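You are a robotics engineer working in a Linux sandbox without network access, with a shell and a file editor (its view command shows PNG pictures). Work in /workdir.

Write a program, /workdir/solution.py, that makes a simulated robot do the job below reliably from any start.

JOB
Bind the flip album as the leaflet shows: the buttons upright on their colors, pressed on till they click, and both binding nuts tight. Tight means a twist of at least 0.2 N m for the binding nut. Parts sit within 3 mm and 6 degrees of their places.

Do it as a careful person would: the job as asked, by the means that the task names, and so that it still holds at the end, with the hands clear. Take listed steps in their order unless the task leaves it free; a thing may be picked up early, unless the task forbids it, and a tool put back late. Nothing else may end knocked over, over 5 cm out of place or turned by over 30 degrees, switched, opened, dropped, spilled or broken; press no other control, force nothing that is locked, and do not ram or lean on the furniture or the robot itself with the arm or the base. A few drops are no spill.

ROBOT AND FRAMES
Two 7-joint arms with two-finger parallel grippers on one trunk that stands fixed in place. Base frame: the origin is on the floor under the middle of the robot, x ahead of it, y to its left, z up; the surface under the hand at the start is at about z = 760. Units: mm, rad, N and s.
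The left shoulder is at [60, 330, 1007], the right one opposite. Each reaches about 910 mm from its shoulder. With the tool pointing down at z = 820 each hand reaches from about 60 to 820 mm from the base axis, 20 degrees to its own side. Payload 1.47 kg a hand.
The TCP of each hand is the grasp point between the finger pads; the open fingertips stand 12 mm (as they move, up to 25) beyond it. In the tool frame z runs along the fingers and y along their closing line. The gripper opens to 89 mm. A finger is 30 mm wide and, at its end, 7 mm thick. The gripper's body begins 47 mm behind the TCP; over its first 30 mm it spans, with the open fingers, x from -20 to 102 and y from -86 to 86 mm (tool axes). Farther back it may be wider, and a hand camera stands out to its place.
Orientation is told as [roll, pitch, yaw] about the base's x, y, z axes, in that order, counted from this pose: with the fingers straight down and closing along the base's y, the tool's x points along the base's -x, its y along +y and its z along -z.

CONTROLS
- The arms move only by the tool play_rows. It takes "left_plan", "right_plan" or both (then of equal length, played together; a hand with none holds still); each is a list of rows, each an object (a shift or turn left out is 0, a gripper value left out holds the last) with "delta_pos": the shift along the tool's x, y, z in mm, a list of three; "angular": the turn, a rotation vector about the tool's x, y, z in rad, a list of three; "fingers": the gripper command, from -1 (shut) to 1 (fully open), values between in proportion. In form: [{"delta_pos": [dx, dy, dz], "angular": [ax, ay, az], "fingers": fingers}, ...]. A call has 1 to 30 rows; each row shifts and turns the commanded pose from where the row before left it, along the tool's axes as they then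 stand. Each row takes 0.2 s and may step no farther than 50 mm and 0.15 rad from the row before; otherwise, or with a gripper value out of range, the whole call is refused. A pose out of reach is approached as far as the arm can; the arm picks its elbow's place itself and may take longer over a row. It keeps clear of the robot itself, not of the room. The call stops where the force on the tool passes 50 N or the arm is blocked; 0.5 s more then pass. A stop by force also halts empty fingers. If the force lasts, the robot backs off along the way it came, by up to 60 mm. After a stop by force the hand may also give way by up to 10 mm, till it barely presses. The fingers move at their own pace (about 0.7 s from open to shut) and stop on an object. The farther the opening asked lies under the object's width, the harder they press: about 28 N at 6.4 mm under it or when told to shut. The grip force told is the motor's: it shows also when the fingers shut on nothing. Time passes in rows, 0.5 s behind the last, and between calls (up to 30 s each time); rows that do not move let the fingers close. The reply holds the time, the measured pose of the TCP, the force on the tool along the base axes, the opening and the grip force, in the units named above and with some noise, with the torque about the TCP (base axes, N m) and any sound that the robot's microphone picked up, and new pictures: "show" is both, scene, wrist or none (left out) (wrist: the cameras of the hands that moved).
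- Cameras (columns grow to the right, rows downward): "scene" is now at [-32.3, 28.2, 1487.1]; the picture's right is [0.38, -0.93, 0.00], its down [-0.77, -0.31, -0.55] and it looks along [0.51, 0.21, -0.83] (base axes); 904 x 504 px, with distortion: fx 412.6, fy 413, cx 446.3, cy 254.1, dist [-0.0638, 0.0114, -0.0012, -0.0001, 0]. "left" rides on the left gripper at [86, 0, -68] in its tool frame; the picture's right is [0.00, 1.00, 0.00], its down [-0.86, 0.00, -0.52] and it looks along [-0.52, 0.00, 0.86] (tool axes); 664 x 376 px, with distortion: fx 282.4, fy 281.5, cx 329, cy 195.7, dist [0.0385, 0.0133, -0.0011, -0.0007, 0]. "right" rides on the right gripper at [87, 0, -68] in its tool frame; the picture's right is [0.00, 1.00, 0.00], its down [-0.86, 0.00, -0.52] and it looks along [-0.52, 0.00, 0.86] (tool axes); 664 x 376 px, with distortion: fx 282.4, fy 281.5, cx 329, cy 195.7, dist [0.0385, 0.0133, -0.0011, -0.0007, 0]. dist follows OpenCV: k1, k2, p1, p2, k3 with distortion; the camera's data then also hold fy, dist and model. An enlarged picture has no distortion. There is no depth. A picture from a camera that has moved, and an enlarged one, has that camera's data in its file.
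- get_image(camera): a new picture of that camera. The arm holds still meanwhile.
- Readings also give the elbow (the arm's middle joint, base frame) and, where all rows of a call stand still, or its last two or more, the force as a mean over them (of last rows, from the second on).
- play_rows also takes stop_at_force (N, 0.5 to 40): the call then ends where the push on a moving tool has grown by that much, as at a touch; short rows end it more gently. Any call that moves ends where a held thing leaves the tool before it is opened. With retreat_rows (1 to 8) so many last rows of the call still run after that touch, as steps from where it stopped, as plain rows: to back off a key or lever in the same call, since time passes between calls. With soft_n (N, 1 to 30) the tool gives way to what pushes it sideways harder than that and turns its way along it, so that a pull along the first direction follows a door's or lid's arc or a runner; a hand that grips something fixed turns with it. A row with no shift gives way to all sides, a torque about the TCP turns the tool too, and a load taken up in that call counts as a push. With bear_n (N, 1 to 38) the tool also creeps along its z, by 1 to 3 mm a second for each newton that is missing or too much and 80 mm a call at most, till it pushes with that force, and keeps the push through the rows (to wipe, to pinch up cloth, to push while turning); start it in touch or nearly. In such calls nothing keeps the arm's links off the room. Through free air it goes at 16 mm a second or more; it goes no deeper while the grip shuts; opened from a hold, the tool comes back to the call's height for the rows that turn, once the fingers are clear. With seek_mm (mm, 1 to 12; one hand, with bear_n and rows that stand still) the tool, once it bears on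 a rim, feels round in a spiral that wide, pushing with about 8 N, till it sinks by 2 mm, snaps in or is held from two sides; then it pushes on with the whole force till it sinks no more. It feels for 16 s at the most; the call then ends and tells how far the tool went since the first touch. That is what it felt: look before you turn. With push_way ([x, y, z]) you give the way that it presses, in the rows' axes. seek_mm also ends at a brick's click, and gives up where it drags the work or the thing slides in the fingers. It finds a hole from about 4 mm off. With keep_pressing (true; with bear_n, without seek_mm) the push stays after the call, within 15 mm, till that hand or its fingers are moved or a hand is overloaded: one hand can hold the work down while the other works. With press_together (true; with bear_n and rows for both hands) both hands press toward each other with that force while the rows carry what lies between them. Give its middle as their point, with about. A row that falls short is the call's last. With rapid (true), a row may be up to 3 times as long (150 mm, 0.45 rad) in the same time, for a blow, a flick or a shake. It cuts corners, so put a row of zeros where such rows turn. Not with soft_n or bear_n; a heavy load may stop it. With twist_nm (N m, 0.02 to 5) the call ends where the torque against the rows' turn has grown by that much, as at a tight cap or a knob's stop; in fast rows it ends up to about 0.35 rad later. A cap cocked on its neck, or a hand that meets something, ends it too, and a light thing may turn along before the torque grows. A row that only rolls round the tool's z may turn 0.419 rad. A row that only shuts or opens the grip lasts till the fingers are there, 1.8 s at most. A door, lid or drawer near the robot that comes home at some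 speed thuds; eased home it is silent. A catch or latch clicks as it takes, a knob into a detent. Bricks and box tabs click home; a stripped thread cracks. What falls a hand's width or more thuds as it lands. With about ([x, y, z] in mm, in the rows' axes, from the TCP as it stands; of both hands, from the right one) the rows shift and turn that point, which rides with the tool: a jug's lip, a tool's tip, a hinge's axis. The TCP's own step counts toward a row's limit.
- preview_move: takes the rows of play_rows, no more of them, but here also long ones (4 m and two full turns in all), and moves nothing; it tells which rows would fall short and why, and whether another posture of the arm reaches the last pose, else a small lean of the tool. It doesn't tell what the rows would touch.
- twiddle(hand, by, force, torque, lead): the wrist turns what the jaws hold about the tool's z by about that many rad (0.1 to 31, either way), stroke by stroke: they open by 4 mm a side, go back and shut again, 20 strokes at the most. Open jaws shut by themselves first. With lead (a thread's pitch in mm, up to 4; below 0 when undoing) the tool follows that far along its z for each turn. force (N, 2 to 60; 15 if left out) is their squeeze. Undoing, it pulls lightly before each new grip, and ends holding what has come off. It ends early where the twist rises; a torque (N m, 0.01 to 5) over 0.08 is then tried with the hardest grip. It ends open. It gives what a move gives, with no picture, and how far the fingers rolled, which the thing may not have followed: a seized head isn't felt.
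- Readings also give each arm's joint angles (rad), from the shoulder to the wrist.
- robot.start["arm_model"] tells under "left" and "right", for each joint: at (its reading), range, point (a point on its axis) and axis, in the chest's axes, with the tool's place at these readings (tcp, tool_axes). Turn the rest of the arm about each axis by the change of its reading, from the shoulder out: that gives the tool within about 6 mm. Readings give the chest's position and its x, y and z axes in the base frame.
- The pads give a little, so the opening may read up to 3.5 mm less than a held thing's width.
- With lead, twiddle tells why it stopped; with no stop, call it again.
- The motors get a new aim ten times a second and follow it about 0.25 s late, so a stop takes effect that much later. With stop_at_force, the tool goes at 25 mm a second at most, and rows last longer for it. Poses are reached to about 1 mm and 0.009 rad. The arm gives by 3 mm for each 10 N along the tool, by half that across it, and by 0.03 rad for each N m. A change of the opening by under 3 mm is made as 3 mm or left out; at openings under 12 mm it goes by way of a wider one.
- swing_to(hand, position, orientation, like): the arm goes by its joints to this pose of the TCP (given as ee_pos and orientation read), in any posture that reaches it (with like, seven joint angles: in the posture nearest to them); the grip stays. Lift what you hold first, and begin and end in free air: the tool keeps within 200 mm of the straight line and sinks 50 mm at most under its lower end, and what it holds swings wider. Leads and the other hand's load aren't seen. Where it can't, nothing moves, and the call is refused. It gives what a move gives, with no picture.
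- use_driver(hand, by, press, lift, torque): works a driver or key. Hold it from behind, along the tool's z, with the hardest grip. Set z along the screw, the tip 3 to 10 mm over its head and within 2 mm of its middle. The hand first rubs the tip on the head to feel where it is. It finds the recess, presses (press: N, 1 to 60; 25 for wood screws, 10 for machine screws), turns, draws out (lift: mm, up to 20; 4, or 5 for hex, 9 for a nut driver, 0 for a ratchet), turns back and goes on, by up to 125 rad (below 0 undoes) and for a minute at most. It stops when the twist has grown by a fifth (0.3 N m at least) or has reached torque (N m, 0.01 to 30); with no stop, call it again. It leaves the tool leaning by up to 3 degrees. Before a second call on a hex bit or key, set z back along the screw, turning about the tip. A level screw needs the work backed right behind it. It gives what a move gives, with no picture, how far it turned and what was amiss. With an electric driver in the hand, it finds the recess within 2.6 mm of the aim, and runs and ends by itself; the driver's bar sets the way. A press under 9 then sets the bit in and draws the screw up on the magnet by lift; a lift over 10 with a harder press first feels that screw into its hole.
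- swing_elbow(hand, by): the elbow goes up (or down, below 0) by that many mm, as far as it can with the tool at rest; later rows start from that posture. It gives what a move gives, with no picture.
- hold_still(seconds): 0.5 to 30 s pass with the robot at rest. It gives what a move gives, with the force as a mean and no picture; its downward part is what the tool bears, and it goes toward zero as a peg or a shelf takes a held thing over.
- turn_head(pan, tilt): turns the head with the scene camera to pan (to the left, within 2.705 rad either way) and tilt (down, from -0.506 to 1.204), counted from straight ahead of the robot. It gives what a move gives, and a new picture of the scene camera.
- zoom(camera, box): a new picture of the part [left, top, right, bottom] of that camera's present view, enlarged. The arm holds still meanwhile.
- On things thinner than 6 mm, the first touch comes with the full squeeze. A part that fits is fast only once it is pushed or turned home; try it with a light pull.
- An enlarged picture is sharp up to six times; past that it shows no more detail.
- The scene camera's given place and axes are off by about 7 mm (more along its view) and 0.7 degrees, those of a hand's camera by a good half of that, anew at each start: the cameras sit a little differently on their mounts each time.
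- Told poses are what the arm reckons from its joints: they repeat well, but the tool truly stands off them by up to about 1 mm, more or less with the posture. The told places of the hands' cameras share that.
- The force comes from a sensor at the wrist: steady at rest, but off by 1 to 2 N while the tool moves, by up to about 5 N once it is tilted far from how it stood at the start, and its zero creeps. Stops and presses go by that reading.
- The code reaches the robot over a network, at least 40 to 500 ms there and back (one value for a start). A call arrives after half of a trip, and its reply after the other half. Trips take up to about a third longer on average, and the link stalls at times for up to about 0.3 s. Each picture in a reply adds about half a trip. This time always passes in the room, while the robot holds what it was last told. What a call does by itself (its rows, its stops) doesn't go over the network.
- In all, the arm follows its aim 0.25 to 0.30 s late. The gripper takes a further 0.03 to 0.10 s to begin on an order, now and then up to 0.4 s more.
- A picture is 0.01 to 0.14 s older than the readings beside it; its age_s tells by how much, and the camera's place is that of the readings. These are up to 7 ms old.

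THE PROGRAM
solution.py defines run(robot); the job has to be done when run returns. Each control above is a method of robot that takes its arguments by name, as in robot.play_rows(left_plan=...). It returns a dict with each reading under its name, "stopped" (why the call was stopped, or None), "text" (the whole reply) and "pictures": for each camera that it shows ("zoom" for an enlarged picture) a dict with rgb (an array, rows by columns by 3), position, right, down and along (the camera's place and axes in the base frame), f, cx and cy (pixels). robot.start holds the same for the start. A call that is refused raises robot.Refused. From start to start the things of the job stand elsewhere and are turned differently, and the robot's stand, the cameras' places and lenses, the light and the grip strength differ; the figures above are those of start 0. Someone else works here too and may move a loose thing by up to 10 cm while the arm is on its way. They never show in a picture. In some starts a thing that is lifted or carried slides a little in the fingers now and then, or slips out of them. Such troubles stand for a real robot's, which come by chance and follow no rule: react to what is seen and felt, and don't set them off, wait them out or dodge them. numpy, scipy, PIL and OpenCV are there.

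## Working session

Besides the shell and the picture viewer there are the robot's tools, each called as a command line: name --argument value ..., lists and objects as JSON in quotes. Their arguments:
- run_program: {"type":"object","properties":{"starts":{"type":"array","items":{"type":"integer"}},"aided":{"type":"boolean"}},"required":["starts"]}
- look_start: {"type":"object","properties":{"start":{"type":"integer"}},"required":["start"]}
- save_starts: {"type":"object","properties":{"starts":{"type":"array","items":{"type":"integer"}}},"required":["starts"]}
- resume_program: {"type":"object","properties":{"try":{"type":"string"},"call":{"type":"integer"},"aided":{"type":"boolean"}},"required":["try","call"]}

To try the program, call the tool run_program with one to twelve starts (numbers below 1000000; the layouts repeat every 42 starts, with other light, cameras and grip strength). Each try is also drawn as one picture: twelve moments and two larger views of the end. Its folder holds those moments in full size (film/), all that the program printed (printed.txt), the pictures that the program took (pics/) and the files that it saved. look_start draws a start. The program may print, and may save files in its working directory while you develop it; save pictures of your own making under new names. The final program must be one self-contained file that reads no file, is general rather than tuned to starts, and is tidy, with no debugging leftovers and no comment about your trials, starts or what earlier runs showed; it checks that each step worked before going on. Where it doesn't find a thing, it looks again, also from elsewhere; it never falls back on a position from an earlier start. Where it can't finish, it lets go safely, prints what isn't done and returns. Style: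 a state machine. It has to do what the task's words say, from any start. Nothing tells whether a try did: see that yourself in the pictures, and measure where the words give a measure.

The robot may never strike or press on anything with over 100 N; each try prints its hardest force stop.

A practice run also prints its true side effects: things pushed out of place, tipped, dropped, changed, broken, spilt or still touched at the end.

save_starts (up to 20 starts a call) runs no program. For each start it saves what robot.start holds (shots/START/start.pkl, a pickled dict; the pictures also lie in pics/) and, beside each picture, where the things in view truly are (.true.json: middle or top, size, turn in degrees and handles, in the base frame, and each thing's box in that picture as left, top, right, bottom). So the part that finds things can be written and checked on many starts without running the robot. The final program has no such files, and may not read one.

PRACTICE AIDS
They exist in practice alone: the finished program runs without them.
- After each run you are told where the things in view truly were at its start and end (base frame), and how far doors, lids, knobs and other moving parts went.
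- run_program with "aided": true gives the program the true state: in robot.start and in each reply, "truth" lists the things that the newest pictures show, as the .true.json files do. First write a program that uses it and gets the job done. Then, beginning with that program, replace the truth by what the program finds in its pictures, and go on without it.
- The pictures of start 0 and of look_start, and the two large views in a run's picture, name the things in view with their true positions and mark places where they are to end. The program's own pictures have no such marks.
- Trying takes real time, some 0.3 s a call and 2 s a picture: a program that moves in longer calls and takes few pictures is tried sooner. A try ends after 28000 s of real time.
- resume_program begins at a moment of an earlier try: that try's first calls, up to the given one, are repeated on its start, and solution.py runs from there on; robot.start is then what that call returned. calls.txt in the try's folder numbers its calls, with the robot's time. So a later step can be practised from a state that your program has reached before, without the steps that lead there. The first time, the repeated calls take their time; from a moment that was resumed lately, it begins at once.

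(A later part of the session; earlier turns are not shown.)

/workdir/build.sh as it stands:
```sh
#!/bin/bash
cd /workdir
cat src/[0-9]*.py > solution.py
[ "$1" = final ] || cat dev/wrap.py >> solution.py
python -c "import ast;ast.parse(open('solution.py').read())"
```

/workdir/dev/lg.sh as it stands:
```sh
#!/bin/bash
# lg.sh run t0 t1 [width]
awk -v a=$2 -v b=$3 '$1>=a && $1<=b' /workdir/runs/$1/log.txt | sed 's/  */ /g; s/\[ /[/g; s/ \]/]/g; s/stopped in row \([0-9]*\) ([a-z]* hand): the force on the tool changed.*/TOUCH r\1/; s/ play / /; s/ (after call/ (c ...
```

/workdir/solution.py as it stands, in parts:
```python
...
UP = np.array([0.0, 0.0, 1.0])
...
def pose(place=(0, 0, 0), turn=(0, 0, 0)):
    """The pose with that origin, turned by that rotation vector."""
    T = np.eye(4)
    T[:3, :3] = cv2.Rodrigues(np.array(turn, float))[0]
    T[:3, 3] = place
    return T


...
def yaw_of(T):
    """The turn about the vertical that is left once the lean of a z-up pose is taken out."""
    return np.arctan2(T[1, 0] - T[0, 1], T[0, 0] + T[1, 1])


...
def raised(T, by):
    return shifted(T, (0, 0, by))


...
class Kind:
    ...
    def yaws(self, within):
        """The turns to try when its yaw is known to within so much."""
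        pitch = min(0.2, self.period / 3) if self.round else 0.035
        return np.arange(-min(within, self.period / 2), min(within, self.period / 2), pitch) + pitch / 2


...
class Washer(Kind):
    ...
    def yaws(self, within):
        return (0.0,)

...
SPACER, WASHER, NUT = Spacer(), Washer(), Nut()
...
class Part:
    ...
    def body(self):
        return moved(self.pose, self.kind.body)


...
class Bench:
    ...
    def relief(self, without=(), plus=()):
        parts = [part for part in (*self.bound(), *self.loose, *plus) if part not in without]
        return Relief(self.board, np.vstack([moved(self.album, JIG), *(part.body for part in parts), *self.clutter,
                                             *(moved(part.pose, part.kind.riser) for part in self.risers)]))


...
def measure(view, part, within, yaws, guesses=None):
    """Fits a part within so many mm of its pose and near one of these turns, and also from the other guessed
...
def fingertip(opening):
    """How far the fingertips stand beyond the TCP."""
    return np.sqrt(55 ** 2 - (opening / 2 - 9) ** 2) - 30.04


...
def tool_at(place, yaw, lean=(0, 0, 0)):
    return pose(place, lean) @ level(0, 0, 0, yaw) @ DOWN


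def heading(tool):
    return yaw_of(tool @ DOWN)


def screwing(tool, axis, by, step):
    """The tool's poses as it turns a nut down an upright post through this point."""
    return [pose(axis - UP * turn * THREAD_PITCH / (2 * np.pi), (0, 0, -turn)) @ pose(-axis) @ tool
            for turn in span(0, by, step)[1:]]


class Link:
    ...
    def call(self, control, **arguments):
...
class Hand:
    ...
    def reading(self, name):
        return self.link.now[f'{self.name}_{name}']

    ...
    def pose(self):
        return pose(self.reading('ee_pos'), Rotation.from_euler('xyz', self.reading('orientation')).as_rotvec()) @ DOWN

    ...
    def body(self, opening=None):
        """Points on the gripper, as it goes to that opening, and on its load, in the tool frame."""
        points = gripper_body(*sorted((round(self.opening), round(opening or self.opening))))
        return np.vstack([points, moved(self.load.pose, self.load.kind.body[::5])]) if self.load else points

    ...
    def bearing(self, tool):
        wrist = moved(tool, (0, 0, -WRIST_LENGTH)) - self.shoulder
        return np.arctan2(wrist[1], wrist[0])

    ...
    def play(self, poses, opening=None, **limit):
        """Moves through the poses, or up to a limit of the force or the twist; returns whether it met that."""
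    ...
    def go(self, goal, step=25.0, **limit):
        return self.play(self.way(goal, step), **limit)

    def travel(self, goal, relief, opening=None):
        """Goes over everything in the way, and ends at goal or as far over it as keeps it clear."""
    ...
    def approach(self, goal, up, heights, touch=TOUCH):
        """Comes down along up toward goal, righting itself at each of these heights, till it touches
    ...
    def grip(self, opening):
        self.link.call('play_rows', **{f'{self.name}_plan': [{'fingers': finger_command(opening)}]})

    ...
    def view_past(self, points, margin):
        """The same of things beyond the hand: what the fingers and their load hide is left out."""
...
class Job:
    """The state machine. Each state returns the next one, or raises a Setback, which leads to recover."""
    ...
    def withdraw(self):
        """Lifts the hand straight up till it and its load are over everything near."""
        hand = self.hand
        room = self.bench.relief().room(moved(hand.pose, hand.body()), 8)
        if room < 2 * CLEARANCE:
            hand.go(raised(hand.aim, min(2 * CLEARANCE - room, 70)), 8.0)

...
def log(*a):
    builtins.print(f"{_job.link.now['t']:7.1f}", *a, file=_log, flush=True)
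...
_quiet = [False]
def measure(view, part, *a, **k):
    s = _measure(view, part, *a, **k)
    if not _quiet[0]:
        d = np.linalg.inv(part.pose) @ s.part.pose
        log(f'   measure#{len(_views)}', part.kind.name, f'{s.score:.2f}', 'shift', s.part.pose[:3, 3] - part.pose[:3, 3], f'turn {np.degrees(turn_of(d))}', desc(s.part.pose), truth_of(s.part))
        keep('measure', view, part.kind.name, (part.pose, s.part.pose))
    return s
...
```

```bash
cd /workdir; dev/lg.sh 028_start1 715 1400 250 | grep -v "CHOOSE\|plan " | cut -c1-240 | head -120
```

```text
 715.4 c436 l 30 [514.6 213. 870.3] [0. -0. -2.02] F [-0.2 -0.1 -0.1] w 24.8 16.5 
 717.8 c437 l 9 [502.1 208.1 880.7] [-0. -0. -0.79] F [0.1 0. -0.2] w 24.8 16.6 
 717.8 ALIGN step 16 (c 437)
 717.8 measure#84 nut 0.87 shift [0.08 -0.01 -1.24] turn [-0.05 -0.29 0.09] [502.32 207.93 863.63] yaw -60.3 lean [-0.3 -0.] 
 717.8 mark#85 0.79 shift [0.94 -0.6 -0.]
 717.8 mark#86 0.87 shift [1.06 -0.69 -0.]
 717.8 album shift [1.06 -0.7 -0.12] [475.73 179.83 780.44] yaw 0.1 lean [0. 0.]
 717.8 INSERT step 16 (c 440)
 719.4 c441 l 2 [494.7 220.5 880.8] [-0. -0. -0.78] F [0. -0.2 -0.1] w 24.8 16.8 
 721.0 c442 l 5 3.0 [495.7 219.9 877.3] [-0. -0. -0.78] F [-0.1 -0.2 0.2] w 24.8 17.1 
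 722.5 c443 l 5 3.0 [495.7 219.9 873.5] [0. 0.01 -0.78] F [0.1 -0.3 0.] w 24.8 17.1 
 725.1 c444 l 9 3.0 [495.7 220.1 867.7] [0. 0. -0.78] F [-0.2 0.1 0.7] w 24.8 16.3 TOUCH r9
 725.1 START_NUT step 16 (c 444)
 731.7 c445 l 30 [496. 219.6 867.] [-0. 0.01 1.38] F [-0.9 -1.6 0.] w 24.8 16.8 
 733.3 c446 l 5 [495.8 220. 867.1] [0. 0. 0.69] F [-0.8 -1. -2.] w 24.8 16.5 
 734.2 c447 l 1 [496. 220.1 867.3] [-0. 0. 0.69] F [0. -0.3 0.3] w 28.8 0.0 
 734.2 TIGHTEN step 16 (c 447)
 738.4 c448 l 17 [496.1 220. 888.] [-0. 0. 2.89] F [-0.1 -0.4 0.2] w 36.8 0.0 
 740.6 c449 l 8 3.0 [496.2 219.4 862.3] [-0. 0. 2.89] F [-0.1 -0.4 0.5] w 36.8 0.0 
 802.0 c450 twid l 0 [495.9 221.3 859.] [-0.02 -0. 0.6] F [-0.1 -0.4 0.3] w 36.4 0.1 T [0.05, 0.01, 0.0] 17.994 
 802.8 c451 l 1 [495.9 221.3 859.] [-0.02 -0. 0.6] F [-0.1 -0.3 0.3] w 36.4 0.0 
 806.8 c452 l 17 [494.7 219.4 862.3] [-0. 0. 2.9] F [0. 0. 0.1] w 36.4 0.1 
 808.0 c453 l 1 [495. 219.9 862.3] [-0. 0. 2.9] F [-0.1 -0.1 0.3] w 24.8 18.3 
 813.6 c454 l 25 0.28 [495.5 220.3 862.] [-0.01 0. 1.4] F [-0.1 -0.6 0.2] w 24.8 18.3 T [0.07, 0.02, 0.0] 
 814.5 c455 l 1 [494.2 220.2 862.2] [-0.01 0. 1.4] F [-0.2 -0.4 0.3] w 36.8 0.1 
 817.3 c456 l 11 [494.7 220.5 862.4] [-0. -0.01 2.89] F [0.4 -0.1 0.1] w 36.8 0.1 
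 873.6 c457 twid l 0 [495.8 220.2 860.9] [-0.01 -0.01 3.05] F [0. -0.2 0.1] w 37.6 0.1 T [0.02, 0.0, 0.02] 13.387 the twist at the wrist rose to the torque asked for
 874.4 c458 l 1 [495.8 220.2 860.9] [-0.01 -0.01 3.05] F [0. -0.2 0.1] w 37.6 0.0 
 875.4 c459 l 2 [495. 220. 862.4] [0. 0. 2.89] F [-0.3 -0.3 0.3] w 37.6 0.1 
 877.1 c460 l 1 [495.1 220. 862.4] [0. 0. 2.9] F [-0.1 -0.2 0.1] w 24.8 16.7 
 887.0 c461 l 25 0.28 [495.7 220. 862.5] [0. 0. 1.4] F [-0.4 0. 0.3] w 24.8 17.0 T [0.05, 0.01, 0.17] 
 888.0 c462 l 1 [495.7 220. 862.5] [0. 0. 1.39] F [-0.1 -0.1 0.4] w 36.8 0.1 
 890.8 c463 l 11 [495.5 220.1 862.2] [0. -0. 2.9] F [-0.1 -0.2 0.3] w 36.8 0.0 
 902.0 c464 twid l 0 [496.1 220. 862.9] [0. 0. 2.89] F [-0.1 -0.4 0.2] w 36.4 0.0 T [0.06, 0.01, 0.0] 0.017 the twist at the wrist rose to the torque asked for
 902.8 c465 l 1 [496.1 220. 862.9] [0. 0. 2.89] F [-0.1 -0.3 0.2] w 36.4 0.0 
 903.5 c466 l 1 [495.2 219.6 863.1] [0. 0. 2.9] F [0. -0.2 0.2] w 36.4 0.1 
 905.1 c467 l 1 [495.3 219.8 863.1] [0. 0. 2.9] F [0. -0.1 0.3] w 24.8 16.4 
 913.5 c468 l 25 0.28 [495.1 220.2 863.2] [0. -0.01 1.4] F [1.5 2.4 1.2] w 24.8 16.5 T [0.05, -0.06, 0.09] 
 914.5 c469 l 1 [494.8 219.7 862.8] [-0.01 0. 1.39] F [0. -0.1 0.2] w 36.8 0.0 
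 917.3 c470 l 11 [495.1 219.7 863.1] [0. -0. 2.9] F [-0.2 -0.2 0.2] w 36.8 0.0 
 918.0 c471 l 1 [495.1 219.7 863.1] [0.01 -0. 2.9] F [-0.1 -0.3 0.1] w 36.8 0.1 
 919.1 c472 l 2 [494.8 219.3 873.6] [0.01 -0. 2.9] F [-0.2 -0.1 -0.3] w 36.8 0.1 
 919.1 CHECK step 16 (c 472)
 920.7 c473 l 5 [475.9 224.5 954.9] [-0. 0. 2.9] F [0. 0. 0.3] w 69.6 0.1 
 920.7 measure#87 nut 0.94 shift [0.03 0.12 1.36] turn [0.03 -0.04 4.78] [495.67 220. 846.] yaw 4.9 lean [0. -0.] 
 924.1 c475 l 13 [490.9 200.9 955.3] [-0. 0. -1.82] F [0. -0.4 0.2] w 69.6 0.1 
 924.1 measure#88 nut 0.88 shift [-0.52 0.58 1.63] turn [0.14 -0.37 4.72] [495.12 220.45 846.27] yaw 4.9 lean [0.2 -0.4] 
 927.8 c477 l 13 [476.6 225. 954.8] [0. 0. 2.89] F [-0.3 -0.2 0.4] w 69.6 0.1 
 927.8 measure#89 nut 0.95 shift [-0.04 -0.33 2.15] turn [-0.09 -0.05 4.74] [495.6 219.54 846.79] yaw 4.9 lean [-0.1 -0.1] 
 927.8 TIGHTEN step 16 (c 478)
 929.8 c479 l 4 [495.6 219.8 888.1] [0. 0. 2.89] F [-0.2 -0.1 0.4] w 36.8 0.0 
 931.9 c480 l 8 3.0 [495.6 219.9 861.7] [0. 0. 2.89] F [0. -0.1 -0.2] w 36.8 0.1 
 943.1 c481 twid l 0 [495.5 220.1 861.9] [0. 0. 2.88] F [-0.1 -0.2 0.3] w 37.6 0.0 T [0.03, 0.01, -0.01] 0.017 the twist at the wrist rose to the torque asked for
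 943.9 c482 l 1 [495.5 220.1 861.9] [0. 0. 2.88] F [0. -0.2 0.3] w 37.6 0.1 
 944.7 c483 l 1 [495.8 219.5 862.9] [-0. 0. 2.89] F [-0.2 -0.3 0.2] w 37.6 0.1 
 946.2 c484 l 1 [496.1 219.7 862.9] [-0. 0. 2.89] F [0. -0.3 0.2] w 24.4 16.8 
 955.0 c485 l 25 0.28 [495.8 220.3 863.3] [0. -0. 1.4] F [-1.3 1.8 1.3] w 24.8 16.7 T [0.09, 0.05, 0.12] 
 956.1 c486 l 1 [495.8 220.3 863.3] [0. -0. 1.4] F [0. -0.3 0.1] w 36.8 0.1 
 958.9 c487 l 11 [495.9 219. 862.5] [-0. -0. 2.89] F [-0.1 -0.4 -0.1] w 36.8 0.1 
 970.1 c488 twid l 0 [495.7 219.4 862.7] [-0. -0.01 2.88] F [0. -0.5 0.2] w 37.6 0.1 T [0.07, 0.01, -0.01] 0.017 the twist at the wrist rose to the torque asked for
 970.9 c489 l 1 [495.7 219.5 862.7] [-0. -0.01 2.88] F [0. -0.4 0.3] w 37.6 0.1 
 971.7 c490 l 1 [495.6 219.4 862.7] [0.01 0. 2.89] F [-0.1 -0.5 0.2] w 37.6 0.2 
 973.2 c491 l 1 [496.5 220.2 863.] [0. 0. 2.89] F [-0.4 -0.2 0.2] w 24.4 16.7 
 982.0 c492 l 25 0.28 [496.1 220.8 863.] [0. -0. 1.4] F [-0.1 -0.2 0.3] w 24.8 17.0 T [0.08, 0.0, 0.14] 
 983.2 c493 l 1 [496.4 219.7 863.2] [0. -0. 1.39] F [0. -0.4 0.2] w 36.8 0.1 
 985.9 c494 l 11 [496.3 219.5 862.7] [0. 0. 2.89] F [-0.2 -0.7 0.6] w 36.8 0.2 
 997.4 c495 twid l 0 [496.3 220.2 863.] [0. -0. 2.89] F [0.1 -0.5 0.2] w 37.6 0.0 T [0.08, 0.02, 0.01] 0.017 the twist at the wrist rose to the torque asked for
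 998.2 c496 l 1 [496.3 220.2 863.] [0. -0. 2.89] F [0.1 -0.4 0.2] w 37.6 0.0 
 998.9 c497 l 1 [495.5 219.9 862.9] [0. -0. 2.89] F [0.3 -0.4 0.2] w 37.6 0.1 
 1000.4 c498 l 1 [495.6 219.8 862.9] [-0. -0. 2.89] F [-0.2 0. 0.5] w 24.4 16.6 
 1008.8 c499 l 25 0.28 [495.8 219.9 862.9] [-0.01 0. 1.4] F [-0.1 0. 0.2] w 24.8 16.4 T [0.03, 0.02, 0.14] 
 1009.8 c500 l 1 [495.8 219.8 862.9] [-0.01 0. 1.39] F [0.1 -0.2 0.2] w 36.8 0.1 
 1012.6 c501 l 11 [496.1 220. 862.8] [0. -0.01 2.9] F [0.2 0.2 0.4] w 36.8 0.1 
 1013.4 c502 l 1 [496.1 219.7 862.9] [0. -0.01 2.9] F [0.1 -0.1 0.1] w 36.8 0.2 
 1014.4 c503 l 2 [496.4 220.2 873.7] [0. -0. 2.9] F [-0.1 0. 0.] w 36.8 0.1 
 1014.4 CHECK step 16 (c 503)
 1016.0 c504 l 5 [476.1 223.9 955.1] [0. 0. 2.9] F [-0.1 -0.2 0.1] w 69.6 0.1 
 1016.0 measure#90 nut 0.93 shift [0.54 -0.03 1.39] turn [0.11 0.09 0.64] [496.18 219.84 846.03] yaw 0.8 lean [0.1 0.1] 
 1019.4 c506 l 13 [490.5 200.7 954.4] [0. 0. -1.81] F [0.2 -0.1 -0.1] w 69.6 0.0 
 1019.4 measure#91 nut 0.89 shift [0.54 0.47 1.18] turn [0.08 -0.39 0.64] [496.18 220.35 845.82] yaw 0.8 lean [0.1 -0.4] 
 1022.9 c508 l 13 [475.4 224.3 954.2] [0. 0. 2.9] F [0.2 -0.4 0.3] w 69.6 0.1 
 1022.9 measure#92 nut 0.96 shift [0.62 -0.28 1.52] turn [-0.07 -0.03 0.58] [496.26 219.6 846.16] yaw 0.7 lean [-0.1 -0.] 
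 1022.9 TIGHTEN step 16 (c 509)
 1025.0 c510 l 4 [495.5 220. 887.6] [-0. 0. 2.89] F [0.2 -0.2 0.3] w 36.8 0.2 
 1027.2 c511 l 8 3.0 [495.3 219.9 862.9] [-0. 0. 2.89] F [0.2 -0.2 0.2] w 36.8 0.0 
 1038.4 c512 twid l 0 [495.8 219.6 862.7] [-0. 0. 2.89] F [0.2 -0.5 0.1] w 37.6 0.0 T [0.08, 0.05, 0.0] 0.017 the twist at the wrist rose to the torque asked for
 1039.2 c513 l 1 [495.8 219.6 862.7] [-0. 0. 2.89] F [0.3 -0.4 0.1] w 37.6 0.1 
 1039.9 c514 l 1 [495.8 219.6 862.7] [-0. 0. 2.89] F [0.2 -0.4 0.2] w 37.6 0.1 
 1041.4 c515 l 1 [495.8 219.6 862.7] [-0.01 0. 2.9] F [0.2 -0.5 0.1] w 24.4 16.5 
 1049.8 c516 l 25 0.28 [495.7 220. 862.8] [-0. 0. 1.4] F [0. 0.1 0.] w 24.8 16.6 T [0.02, 0.04, 0.11] 
 1050.8 c517 l 1 [495.7 220. 862.8] [-0. 0. 1.4] F [0.2 -0.4 0.1] w 36.8 0.0 
 1053.6 c518 l 11 [495.8 219.9 862.4] [0. -0.01 2.89] F [0.2 -0.5 0.3] w 36.8 0.0 
 1064.8 c519 twid l 0 [496.3 219.9 862.6] [-0. -0.01 2.87] F [0.4 -0.3 0.3] w 37.6 0.0 T [0.03, 0.07, 0.01] 0.017 the twist at the wrist rose to the torque asked for
 1065.5 c520 l 1 [496.3 219.9 862.6] [-0. -0.01 2.87] F [0.4 -0.3 0.3] w 37.6 0.1 
 1066.3 c521 l 1 [496.1 219.7 862.6] [0. 0. 2.89] F [0. -0.3 0.3] w 37.6 0.1 
 1067.8 c522 l 1 [496.1 219.8 862.6] [0. 0. 2.89] F [0.1 -0.4 0.3] w 24.4 16.8 
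 1077.0 c523 l 25 0.28 [495.7 219.5 862.7] [-0.01 0. 1.4] F [-0.2 0. 0.2] w 24.8 17.5 T [0.04, 0.05, 0.14] 
 1078.0 c524 l 1 [496.5 219.9 862.7] [-0.01 0. 1.39] F [0.1 -0.3 0.1] w 36.8 0.2 
 1080.7 c525 l 11 [496. 219.5 862.5] [0. 0. 2.89] F [0.4 -0.1 0.2] w 36.8 0.0 
 1092.2 c526 twid l 0 [496.4 220.2 862.8] [0. -0. 2.87] F [0.1 -0.2 0.1] w 37.6 0.0 T [0.02, 0.02, 0.0] 0.017 the twist at the wrist rose to the torque asked for
 1093.0 c527 l 1 [496.4 220.2 862.8] [0. -0. 2.87] F [0. -0.2 -0.1] w 37.6 0.1 
 1093.8 c528 l 1 [495.6 219.6 862.9] [0. -0. 2.9] F [0.1 -0.2 0.] w 37.6 0.1 
 1095.3 c529 l 1 [495.9 219.5 862.9] [0. -0. 2.9] F [0.3 0.4 0.1] w 24.4 16.2 
 1096.6 c530 l 25 0.28 [495.6 219.4 862.9] [-0. -0. 2.77] F [-0.4 0.6 0.3] w 24.8 16.7 T [0.02, 0.04, -0.08] stopped in row 3 (left hand): the torque grew by the amount asked; the commanded pose is now the measured one
 1097.6 c531 l 1 [495.6 219.3 863.] [-0. -0. 2.78] F [0.2 -0.1 0.1] w 36.8 0.0 
 1098.3 c532 l 1 [495.6 219.4 862.9] [-0. -0. 2.78] F [0.2 -0.2 0.1] w 36.8 0.1 
 1099.3 c533 l 2 [495.9 219.9 874.4] [-0. -0. 2.78] F [0. -0.2 0.] w 36.8 0.1 
 1099.3 CHECK step 16 (c 533)
 1101.1 c534 l 5 [476.7 227.2 955.] [-0. 0. 2.78] F [0.1 -0.1 -0.2] w 69.6 0.1 
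 1101.1 measure#93 nut 0.95 shift [0.49 -0.47 1.35] turn [-0.09 -0.01 3.21] [496.13 219.4 845.99] yaw 3.3 lean [-0.1 -0.] 
 1101.1 LOOK step 17 (c 535)
 1106.5 c536 l 22 [541.8 -11.3 895.9] [0. 0.01 -0.08] F [0.1 -0.2 0.1] w 69.6 0.1 
 1106.5 measure#94 nut 0.92 shift [1.12 -0.36 -0.38] turn [0.04 -0.33 -2.14] [522.53 -9.85 786.48] yaw -6.8 lean [0. -0.3] 
 1106.5 PICK step 17 (c 537)
 1108.5 c538 l 4 [522.4 -10.3 831.7] [0. 0. -0.11] F [-0.3 -0.4 -0.1] w 36.8 0.0 
 1110.9 c539 l 9 3.0 [523.5 -9.6 823.5] [0.01 -0. -0.12] F [0.1 -0.2 0.1] w 36.8 0.0 
 1113.3 c540 l 9 3.0 [523.4 -10. 814.] [0. -0. -0.12] F [0.1 -0.1 0.] w 36.8 0.1 
 1115.6 c541 l 9 3.0 [523. -9.9 801.8] [-0.01 0. -0.12] F [0.1 -0.3 0.2] w 36.8 0.1 
 1117.2 c542 l 1 [523. -9.9 801.7] [-0.01 0. -0.12] F [0.3 -0.2 0.2] w 24.8 16.3 
 1118.3 c543 l 3 [523.3 -9.9 813.7] [-0.01 0. -0.12] F [0.2 -0.2 -0.4] w 24.8 16.4 
```

```bash
cd /workdir; for d in runs/02[5-8]_start*; do echo -n "$d: "; grep -o " w 24\.[0-9] [0-9.]*" $d/log.txt | awk '{print $3}' | sort -n | awk '{a[NR]=$1} END{printf "nut n=%d med %s max %s;", NR, a[int((NR+1)/2)], a[NR]}';  grep -o " w 5[678]\.[0-9] [0-9.]*" $d/log.txt | awk '{print $3}' | sort -n | awk '{a[NR]=$1} END{printf " page n=%d med %s max %s\n", NR, a[int((NR+1)/2)], a[NR]}'; done; dev/lg.sh 028_start5 874 1250 250 | grep "twid\|0.28 \[\|measure\|CHECK\|TIGHT"; ls runs/028_start7; sed -n 505,512p runs/028_start7/calls.txt | cut -c1-400
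```

```text
runs/025_start0: nut n=0 med  max ; page n=0 med  max 
runs/025_start13: nut n=0 med  max ; page n=0 med  max 
runs/025_start5: nut n=0 med  max ; page n=0 med  max 
runs/026_start0: nut n=0 med  max ; page n=55 med 27.0 max 27.8
runs/026_start13: nut n=0 med  max ; page n=56 med 18.7 max 19.5
runs/026_start5: nut n=0 med  max ; page n=55 med 21.3 max 22.0
runs/027_start0: nut n=23 med 27.1 max 27.7; page n=58 med 27.2 max 27.8
runs/027_start2: nut n=24 med 16.6 max 17.4; page n=60 med 16.6 max 17.6
runs/027_start5: nut n=38 med 21.3 max 22.0; page n=62 med 21.4 max 22.1
runs/027_start9: nut n=22 med 16.5 max 16.9; page n=53 med 16.6 max 17.9
runs/028_start1: nut n=52 med 16.6 max 18.3; page n=53 med 16.8 max 18.6
runs/028_start5: nut n=32 med 21.4 max 22.0; page n=57 med 21.4 max 22.0
runs/028_start7: nut n=43 med  max 25.4; page n=45 med 16.6 max 17.5
 874.3 TIGHTEN step 16 (c 458)
 943.1 c461 twid l 0 [645.1 120.6 860.9] [-0. -0. 0.45] F [0.9 0.2 0.5] w 37.7 0.0 T [-0.01, 0.16, 0.01] 17.994 
 955.5 c465 l 25 0.28 [645.2 118.7 862.5] [0. 0. 1.26] F [0.6 0.1 0.5] w 24.8 21.4 T [-0.03, 0.2, 0.01] 
 1016.3 c468 twid l 0 [644.7 120. 860.8] [0.02 0.01 3.06] F [1.5 0.3 0.6] w 36.7 0.1 T [-0.04, 0.26, 0.0] 12.881 the twist at the wrist rose to the torque asked for
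 1025.8 c472 l 25 0.28 [645.4 119.3 862.5] [-0. -0. 1.95] F [1. 0.8 0.7] w 24.8 21.1 T [-0.02, 0.25, -0.11] stopped in row 15 (left hand): the torque grew by the amount asked; the commanded pose is now the measured one
 1029.0 CHECK step 16 (c 475)
 1030.8 measure#88 nut 0.89 shift [0.11 -0.97 1.73] turn [-0.33 -0.17 -1.57] [645.6 118.3 846.22] yaw -1.4 lean [-0.3 -0.2] 
 1042.4 measure#89 nut 0.89 shift [5.79 -0.75 0.24] turn [-0.02 -0.07 -0.25] [712.83 -86.9 787.19] yaw -1.6 lean [-0. -0.1] 
 1066.2 measure#90 nut 0.87 shift [-0.52 -0. -1.78] turn [0.39 -0.03 -0.77] [654.77 39.6 862.55] yaw -60.7 lean [0.1 -0.1] 
 1083.5 TIGHTEN step 17 (c 497)
 1152.1 c500 twid r 0 [646.7 39.3 860.1] [0.01 -0. 1.38] F [-0.3 -0.5 0.7] w 37.7 0.0 T [0.06, -0.04, -0.01] 17.994 
 1165.0 c504 r 25 0.28 [646.5 39.6 863.6] [-0. -0. 2.18] F [0.2 -0.4 0.7] w 24.8 21.2 T [0.09, -0.01, -0.01] 
 1226.9 c507 twid r 0 [646. 39.4 861.8] [0.01 -0.01 -2.71] F [-1. -0.4 0.5] w 37.7 0.0 T [0.06, -0.15, 0.0] 13.334 the twist at the wrist rose to the torque asked for
 1235.8 c511 r 25 0.28 [647.3 39.1 862.4] [0. -0. 3.13] F [0.2 0.2 1.1] w 24.5 21.6 T [0.06, -0.06, -0.11] stopped in row 10 (right hand): the torque grew by the amount asked; the commanded pose is now the measured on
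 1239.2 CHECK step 17 (c 514)
 1241.2 measure#92 nut 0.98 shift [0.34 -0.43 1.07] turn [0.03 -0.24 -2.94] [647.07 39.23 846.07] yaw -2.7 lean [0. -0.2] 
calls.txt
film
film.png
log.txt
pics
printed.txt
solution.py
views.pkl
505 886.5 s zoom
506 892.9 s play_rows
507 899.2 s play_rows
508 899.3 s zoom
509 901.5 s play_rows
510 903.0 s play_rows
511 904.0 s play_rows
512 905.0 s play_rows
```

```bash
cd /workdir; dev/lg.sh 028_start1 1143 1400 250 | grep "twid\|0.28 \[\|measure\|CHECK\|TIGHT"; for s in 0 2 9 5; do echo start $s; dev/lg.sh 027_start$s 0 3000 250 | grep "twid" | head -12; done; ls runs | head -60 | tr '\n' ' '
```

```text
 1143.5 TIGHTEN step 17 (c 554)
 1211.7 c557 twid l 0 [496.2 140.9 859.8] [-0.01 -0.01 0.44] F [0.1 -0.4 0.2] w 37.2 0.0 T [0.05, 0.04, 0.0] 17.994 
 1223.5 c561 l 25 0.28 [495.2 140. 862.9] [0. -0.01 1.23] F [-0.2 -0.4 0.2] w 24.8 16.7 T [0.07, 0.05, 0.01] 
 1284.8 c564 twid l 0 [496.8 140.2 861.1] [-0.01 -0.01 2.42] F [0.3 -0.5 0.2] w 37.6 0.2 T [0.05, 0.08, 0.02] 13.84 the twist at the wrist rose to the torque asked for
 1297.6 c568 l 25 0.28 [495.1 139.3 863.] [0. 0. 1.24] F [-0.3 -0.2 0.1] w 24.4 16.7 T [0.03, 0.07, 0.18] 
 1313.0 c571 twid l 0 [495.7 139.8 863.3] [0. -0. 2.72] F [0.4 -0.5 0.2] w 37.6 0.1 T [0.07, 0.08, 0.01] 0.0 the twist at the wrist rose to the torque asked for
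 1323.9 c575 l 25 0.28 [494.9 139.5 862.5] [-0. 0. 1.24] F [-0.3 -0.3 0.] w 24.8 16.3 T [0.02, 0.07, 0.13] 
 1329.4 CHECK step 17 (c 579)
 1331.1 measure#97 nut 0.95 shift [0.53 0.22 1.44] turn [-0.27 0.05 0.27] [496.02 139.48 846.08] yaw 0.4 lean [-0.3 0.] 
 1334.5 measure#98 nut 0.83 shift [-0.06 1.22 1.26] turn [-0.12 -0.47 0.26] [495.44 140.49 845.9] yaw 0.4 lean [-0.1 -0.5] 
 1337.9 measure#99 nut 0.95 shift [0.48 0.8 1.41] turn [-0.28 0.05 0.32] [495.98 140.06 846.05] yaw 0.5 lean [-0.3 0.1] 
 1337.9 TIGHTEN step 17 (c 585)
 1352.9 c588 twid l 0 [495.7 140. 862.3] [0. 0.01 2.72] F [0. -0.5 0.1] w 37.6 0.0 T [0.07, 0.02, 0.03] 0.0 the twist at the wrist rose to the torque asked for
 1365.1 c592 l 25 0.28 [495.2 139. 862.7] [-0. 0.01 1.24] F [-0.4 -0.9 0.1] w 24.8 17.0 T [0.02, 0.05, 0.18] 
 1379.7 c595 twid l 0 [495.4 139.8 863.2] [-0. -0. 2.73] F [0.2 -0.4 0.] w 37.6 0.0 T [0.06, 0.05, 0.01] 0.0 the twist at the wrist rose to the torque asked for
 1384.2 c599 l 25 0.28 [494.9 139.7 862.] [-0. -0. 2.61] F [0.8 -0.7 0.1] w 24.8 16.2 T [0.03, 0.06, -0.02] stopped in row 3 (left hand): the torque grew by the amount asked; the commanded pose is now the measured one
 1387.0 CHECK step 17 (c 602)
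 1388.6 measure#100 nut 0.95 shift [0.09 -0.18 1.65] turn [-0.27 -0. 1.04] [495.58 139.08 846.29] yaw 1.2 lean [-0.3 -0.] 
start 0
 849.0 c442 twid l 0 [495.3 219.7 861.3] [-0.01 0.01 0.31] F [0.3 -0.6 0.5] w 37.6 0.1 12.008 
 895.6 c445 twid l 0 [495.7 220. 861.4] [-0.01 0.01 0.31] F [0. -0.5 0.3] w 37.6 0.1 12.008 
 948.9 c448 twid l 0 [496.2 219.6 861.] [-0.01 -0.01 2.16] F [0.1 -1. 0.6] w 37.6 0.0 9.425 the twist at the wrist rose to the torque asked for
 966.5 c451 twid l 0 [495.2 218.8 862.2] [0. 0. 2.08] F [0.2 -0.9 0.4] w 37.2 0.1 0.524 the twist at the wrist rose to the torque asked for
 1062.8 c477 twid l 0 [494.9 139.3 860.9] [0. 0. 0.27] F [0.2 -0.5 0.7] w 37.6 0.1 12.008 
 1109.8 c480 twid l 0 [495.5 140. 860.5] [-0.01 0.01 0.16] F [0.9 -0.8 0.6] w 37.6 0.1 12.008 
 1166.3 c483 twid l 0 [495.1 140.3 859.9] [-0.01 0.01 1.8] F [0.3 -0.5 1.] w 36.8 0.1 9.896 the twist at the wrist rose to the torque asked for
 1187.8 c486 twid l 0 [495.2 139.4 861.9] [0. 0. 1.64] F [0.4 -0.6 0.8] w 37.6 0.1 1.501 
 1228.7 c489 twid l 0 [494.7 139.9 861.9] [0. 0. 2.13] F [0.4 -0.5 0.6] w 37.6 0.1 3.176 the twist at the wrist rose to the torque asked for
 1245.2 c492 twid l 0 [496.4 139.9 861.6] [0.01 0. 2.55] F [0.3 -0.4 0.8] w 37.2 0.1 0.628 the twist at the wrist rose to the torque asked for
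start 2
 971.4 c458 twid l 0 [494.6 119.4 860.1] [-0. -0.01 0.12] F [0.6 -0.5 0.5] w 37.2 0.1 12.008 
 1018.4 c461 twid l 0 [495.8 119.3 861.1] [0. -0.01 0.11] F [0.9 -0.5 0.1] w 37.6 0.0 12.008 
 1073.7 c464 twid l 0 [495. 119.1 859.8] [0.01 -0.01 2.3] F [0.8 -0.7 0.5] w 37.6 0.1 9.477 the twist at the wrist rose to the torque asked for
 1088.8 c467 twid l 0 [495.4 119. 862.2] [-0. 0. 2.38] F [0.9 -0.6 0.6] w 37.6 0.1 0.175 the twist at the wrist rose to the torque asked for
 1120.1 c478 twid l 0 [495.4 119.3 862.9] [-0. 0.01 2.35] F [1.1 -1. 0.6] w 37.2 0.0 0.297 the twist at the wrist rose to the torque asked for
 1136.8 c481 twid l 0 [495. 119.2 862.] [0. 0. 1.96] F [0.7 -1. 0.5] w 36.4 0.0 0.541 the twist at the wrist rose to the torque asked for
 1238.1 c507 twid l 0 [494.6 40.2 859.2] [0. 0.01 -0.02] F [1. -1.1 0.8] w 37.2 0.2 12.008 
 1285.1 c510 twid l 0 [494.9 40.2 860.9] [-0. -0.01 -0.03] F [0.9 -0.7 0.4] w 37.6 0.1 12.008 
 1329.8 c513 twid l 0 [496.6 39.1 861.1] [-0. 0. -0.25] F [1.1 -0.8 0.4] w 37.6 0.0 8.901 it turns too hard, or the strokes slip, at about 0.24 N m
 1348.8 c516 twid l 0 [494.9 38.9 862.2] [-0. 0. 2.19] F [1. -0.7 0.2] w 37.6 0.0 0.175 the twist at the wrist rose to the torque asked for
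 1365.1 c519 twid l 0 [495.6 38.3 862.1] [-0. 0. 2.13] F [0.9 -0.8 0.7] w 37.6 0.1 0.384 the twist at the wrist rose to the torque asked for
start 9
 1025.4 c512 twid r 0 [444.2 220.4 862.] [0. -0. 1.5] F [0. -0.4 0.1] w 37.6 0.1 12.008 
 1072.6 c515 twid r 0 [444.2 220.2 861.3] [0.01 -0. 1.49] F [0.1 -0.2 -0.1] w 37.6 0.1 12.008 
 1127.0 c518 twid r 0 [445.5 220.9 859.3] [0.01 -0.01 -2.17] F [-0.1 -0.3 0.3] w 37.6 0.1 9.076 it turns too hard, or the strokes slip, at about 0.32 N m
 1143.8 c521 twid r 0 [445.9 220.2 862.5] [0. -0. -2.96] F [0. -0.3 0.4] w 37.6 0.0 0.541 the twist at the wrist rose to the torque asked for
 1156.3 c524 twid r 0 [444.3 219.9 862.4] [0. 0. 2.57] F [-0.2 -0.1 0.1] w 36.4 0.1 1.501 
 1189.2 c527 twid r 0 [445.4 220.2 862.] [0. 0. -2.71] F [-0.3 -0.4 0.2] w 37.2 0.0 4.555 the twist at the wrist rose to the torque asked for
 1207.0 c530 twid r 0 [445.9 220.3 862.8] [0. 0. -2.73] F [-0.2 -0.4 0.2] w 37.2 0.2 0.89 the twist at the wrist rose to the torque asked for
 1299.6 c555 twid r 0 [444.8 139.6 860.2] [-0.01 -0. 1.45] F [-0.4 -0.2 0.1] w 37.2 0.1 12.008 
 1346.2 c558 twid r 0 [444.7 139.2 860.8] [0.01 0. 1.45] F [-0.1 -0.4 0.] w 37.6 0.1 12.008 
 1403.1 c561 twid r 0 [445.5 139.7 861.1] [0.01 0. 2.85] F [0. -0.2 -0.1] w 37.6 0.1 10.036 the twist at the wrist rose to the torque asked for
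 1416.0 c564 twid r 0 [445.3 140.4 862.3] [0. 0. 2.53] F [0. -0.4 0.1] w 37.6 0.1 1.501 
 1485.3 c567 twid r 0 [444.7 139.8 862.6] [0.01 -0. -2.45] F [-0.1 -0.4 0.] w 37.6 0.1 9.041 the twist at the wrist rose to the torque asked for
start 5
 941.9 c480 twid l 0 [644.7 119. 860.9] [0. -0.01 0.18] F [0.9 0.1 0.5] w 37.7 0.0 12.008 
 988.3 c483 twid l 0 [644.6 119.2 859.3] [0.01 -0.01 0.18] F [1.5 0.2 0.6] w 36.7 0.0 12.008 
 1031.8 c486 twid l 0 [645.8 119.6 859.8] [0.01 -0. 0.19] F [1.3 0.3 0.6] w 37.7 0.1 8.552 it turns too hard, or the strokes slip, at about 0.25 N m
 1052.9 c489 twid l 0 [645.7 118.9 861.2] [0.01 0. 2.88] F [1.3 0.5 0.7] w 37.7 0.1 0.576 the twist at the wrist rose to the torque asked for
 1063.4 c492 twid l 0 [645. 119.4 860.3] [0. 0. 1.26] F [1.3 0.2 0.6] w 37.7 0.0 1.501 
 1083.1 c495 twid l 0 [644.8 119. 861.4] [0. 0. 2.8] F [1.3 0.3 1.] w 37.7 0.0 0.89 the twist at the wrist rose to the torque asked for
 1094.2 c498 twid l 0 [646.2 119.9 860.9] [0. 0. 1.26] F [1.1 0.2 0.8] w 37.7 0.1 1.501 
 1128.0 c501 twid l 0 [644.9 119.3 860.8] [-0. 0. 2.18] F [1.5 0.4 0.7] w 36.7 0.1 3.019 the twist at the wrist rose to the torque asked for
 1139.1 c504 twid l 0 [645. 119.7 860.8] [-0. -0. 1.26] F [1.5 0.2 0.8] w 37.7 0.0 1.501 
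 1173.6 c507 twid l 0 [645.5 119.2 860.2] [0.01 -0. 1.5] F [1.4 0.3 0.8] w 37.7 0.0 4.084 it turns too hard, or the strokes slip, at about 0.32 N m
 1191.9 c510 twid l 0 [646.2 118.3 861.5] [0. 0.01 2.18] F [1.5 0.2 1.] w 37.7 0.1 0.489 the twist at the wrist rose to the torque asked for
 1203.2 c513 twid l 0 [645.4 119.2 860.4] [-0.01 0. 1.26] F [1.4 0.2 1.1] w 37.7 0.0 1.501 
002_start1 003_start0 004_start0 005_start0 005_start1 005_start2 005_start3 005_start4 005_start5 005_start6 005_start7 005_start8 005_start9 006_start0 007_start0 008_start1 008_start2 008_start4 008_start6 009_start0 010_start0 011_start0 012_start1 012_start10 012_start11 012_start12 012_start2 012_start3 012_start4 012_start5 012_start6 012_start7 012_start8 012_start9 013_start2 013_start5 014_start0 015_start0 015_start1 015_start11 015_start12 015_start13 015_start17 015_start2 015_start3 015_start5 015_start6 015_start7 015_start9 016_start0 017_start0 018_start0 018_start13 018_start5 019_start13 020_start13 021_start13 022_start5 023_start13 024_start0 
```

```bash
cd /workdir; cat > dev/exp_nut.py <<'EOF'

# ---- experiment: nuts only
_reg = Job.register
def _register(self):
    nxt = _reg(self); self.bench.done = 16; return nxt
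Job.register = _register
def nut_yaw(self, tag=''):
    hand, seat = self.hand, self.bench.seat()
    _quiet[0] = True
    v = hand.view_past(seat.body[::7], 6)
    s = measure(v, seat, 3, NUT.yaws(0.2), [raised(seat.pose, h) for h in (1.5,)])
    _quiet[0] = False
    tr = [(t['yaw'], t['centre']) for t in (self.link.now.get('truth') or []) if 'nut' in t['name'] and np.hypot(*(np.array(t['centre'][:2]) - seat.pose[:2, 3])) < 10]
    log('   NUT', tag, f'{s.score:.2f} yaw15 {np.degrees(yaw_of(s.part.pose)) % 15:.1f} z {s.part.pose[2,3]:.1f} tool {np.degrees(heading(hand.pose)):.1f} Tz {hand.reading("torque")[2]}', tr)
def _tighten(self):
    hand, seat, width = self.hand, self.bench.seat().pose, 2 * NUT.radius
    tool = tool_at(seat[:3, 3] + UP * (fingertip(width) - 7), hand.bearing(hand.pose) - np.pi)
    hand.travel(raised(tool, 25), self.bench.relief(plus=[Part(NUT, raised(seat, 7))]), width + 12)
    hand.approach(tool, UP, (0,))
    def back():
        hand.grip(width + 12); hand.go(tool)
    for _ in range(3):
        r = self.link.call('twiddle', hand=hand.name, by=18, torque=0.08, lead=1.0); hand.aim = hand.pose
        log(r['text'][:900].replace('\n', ' | '))
        back()
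        if r['stopped']: break
    nut_yaw(self, 'seated')
    if self.bench.done == 16:
        for stroke in range(2):
            hand.grip(0)
            for T in screwing(hand.aim, seat[:3, 3], 1.2 if not stroke else 0.5, 0.1 if not stroke else 0.05):
                hand.play([T]); nut_yaw(self, 'slow')
            back(); nut_yaw(self, 'after slow')
        for lim, step in ((0.2, 0.06), (0.24, 0.06), (0.28, 0.06), (0.4, 0.06), (0.4, 0.15), (0.4, 0.4)):
            hand.grip(0)
            hand.play(screwing(hand.aim, seat[:3, 3], 1.2, step), twist_nm=lim)
            back(); nut_yaw(self, f'after {lim} {step}')
    else:
        for lim in (0.15, 0.2, 0.25, 0.3, 0.4):
            r = self.link.call('twiddle', hand=hand.name, by=3, torque=lim, lead=1.0, force=60); hand.aim = hand.pose
            back(); nut_yaw(self, f'after twiddle {lim}')
    hand.grip(0)
    for k in range(1, 9):
        hand.play([pose(seat[:3, 3], (0, 0, 0.04)) @ pose(-seat[:3, 3]) @ hand.aim]); nut_yaw(self, 'undo')
    back()
    self.fast = True
    self.withdraw()
    return self.check
Job.tighten = _tighten
EOF
./build.sh; cat dev/exp_nut.py >> solution.py
```

```text
(no output)
```

run_program --starts '[1]' --aided true

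```text
start 1: the program ran to its end; ended at 545 s after 220 calls; force stops 0; side effects: none; picture: runs/029_start1/film.png
truly, at the start (base frame, mm): spacer strip middle [387.0, -140.0, 778.0], turned -90.0 degrees; green album page middle [423.0, 345.0, 779.0], turned -90.0 degrees; spacer strip middle [431.0, -140.0, 778.0], turned -90.0 degrees; cream album page middle [527.0, 500.0, 779.0], turned -90.0 degrees; spacer strip middle [475.0, -140.0, 778.0], turned -90.0 degrees; purple album page middle [423.0, 15.0, 779.0], turned -90.0 degrees; spacer strip middle [519.0, -140.0, 778.0], turned -90.0 degrees; orange album page middle [423.0, 500.0, 779.0], turned -90.0 degrees; spacer strip middle [563.0, -140.0, 778.0], turned -90.0 degrees; album front cover middle [527.0, 345.0, 778.0], turned -90.0 degrees; washer middle [395.0, 210.0, 776.0], turned -90.0 degrees; washer middle [395.0, 150.0, 776.0], turned -90.0 degrees; pumpkin button middle [508.0, 73.0, 771.0], turned 131.0 degrees; ghost button middle [582.0, -20.0, 771.0], turned 95.0 degrees; cat button middle [601.0, 102.0, 768.0], turned 57.0 degrees; bat button middle [593.0, 43.0, 770.0], turned -15.0 degrees
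truly, at the end (base frame, mm): spacer strip middle [387.0, -140.0, 778.0], turned -90.0 degrees; green album page middle [423.0, 345.0, 779.0], turned -90.0 degrees; spacer strip middle [431.0, -140.0, 778.0], turned -90.0 degrees; cream album page middle [527.0, 500.0, 779.0], turned -90.0 degrees; spacer strip middle [475.0, -140.0, 778.0], turned -90.0 degrees; purple album page middle [423.0, 15.0, 779.0], turned -90.0 degrees; spacer strip middle [519.0, -140.0, 778.0], turned -90.0 degrees; orange album page middle [423.0, 500.0, 779.0], turned -90.0 degrees; spacer strip middle [563.0, -140.0, 778.0], turned -90.0 degrees; album front cover middle [527.0, 345.0, 778.0], turned -90.0 degrees; washer middle [395.0, 210.0, 776.0], turned -90.0 degrees; washer middle [395.0, 150.0, 776.0], turned -90.0 degrees; pumpkin button middle [508.0, 73.0, 771.0], turned 131.0 degrees; ghost button middle [582.0, -20.0, 771.0], turned 95.0 degrees; cat button middle [601.0, 101.0, 765.0], turned 58.0 degrees; bat button middle [594.0, 43.0, 769.0], turned -16.0 degrees
The album is bound.
```

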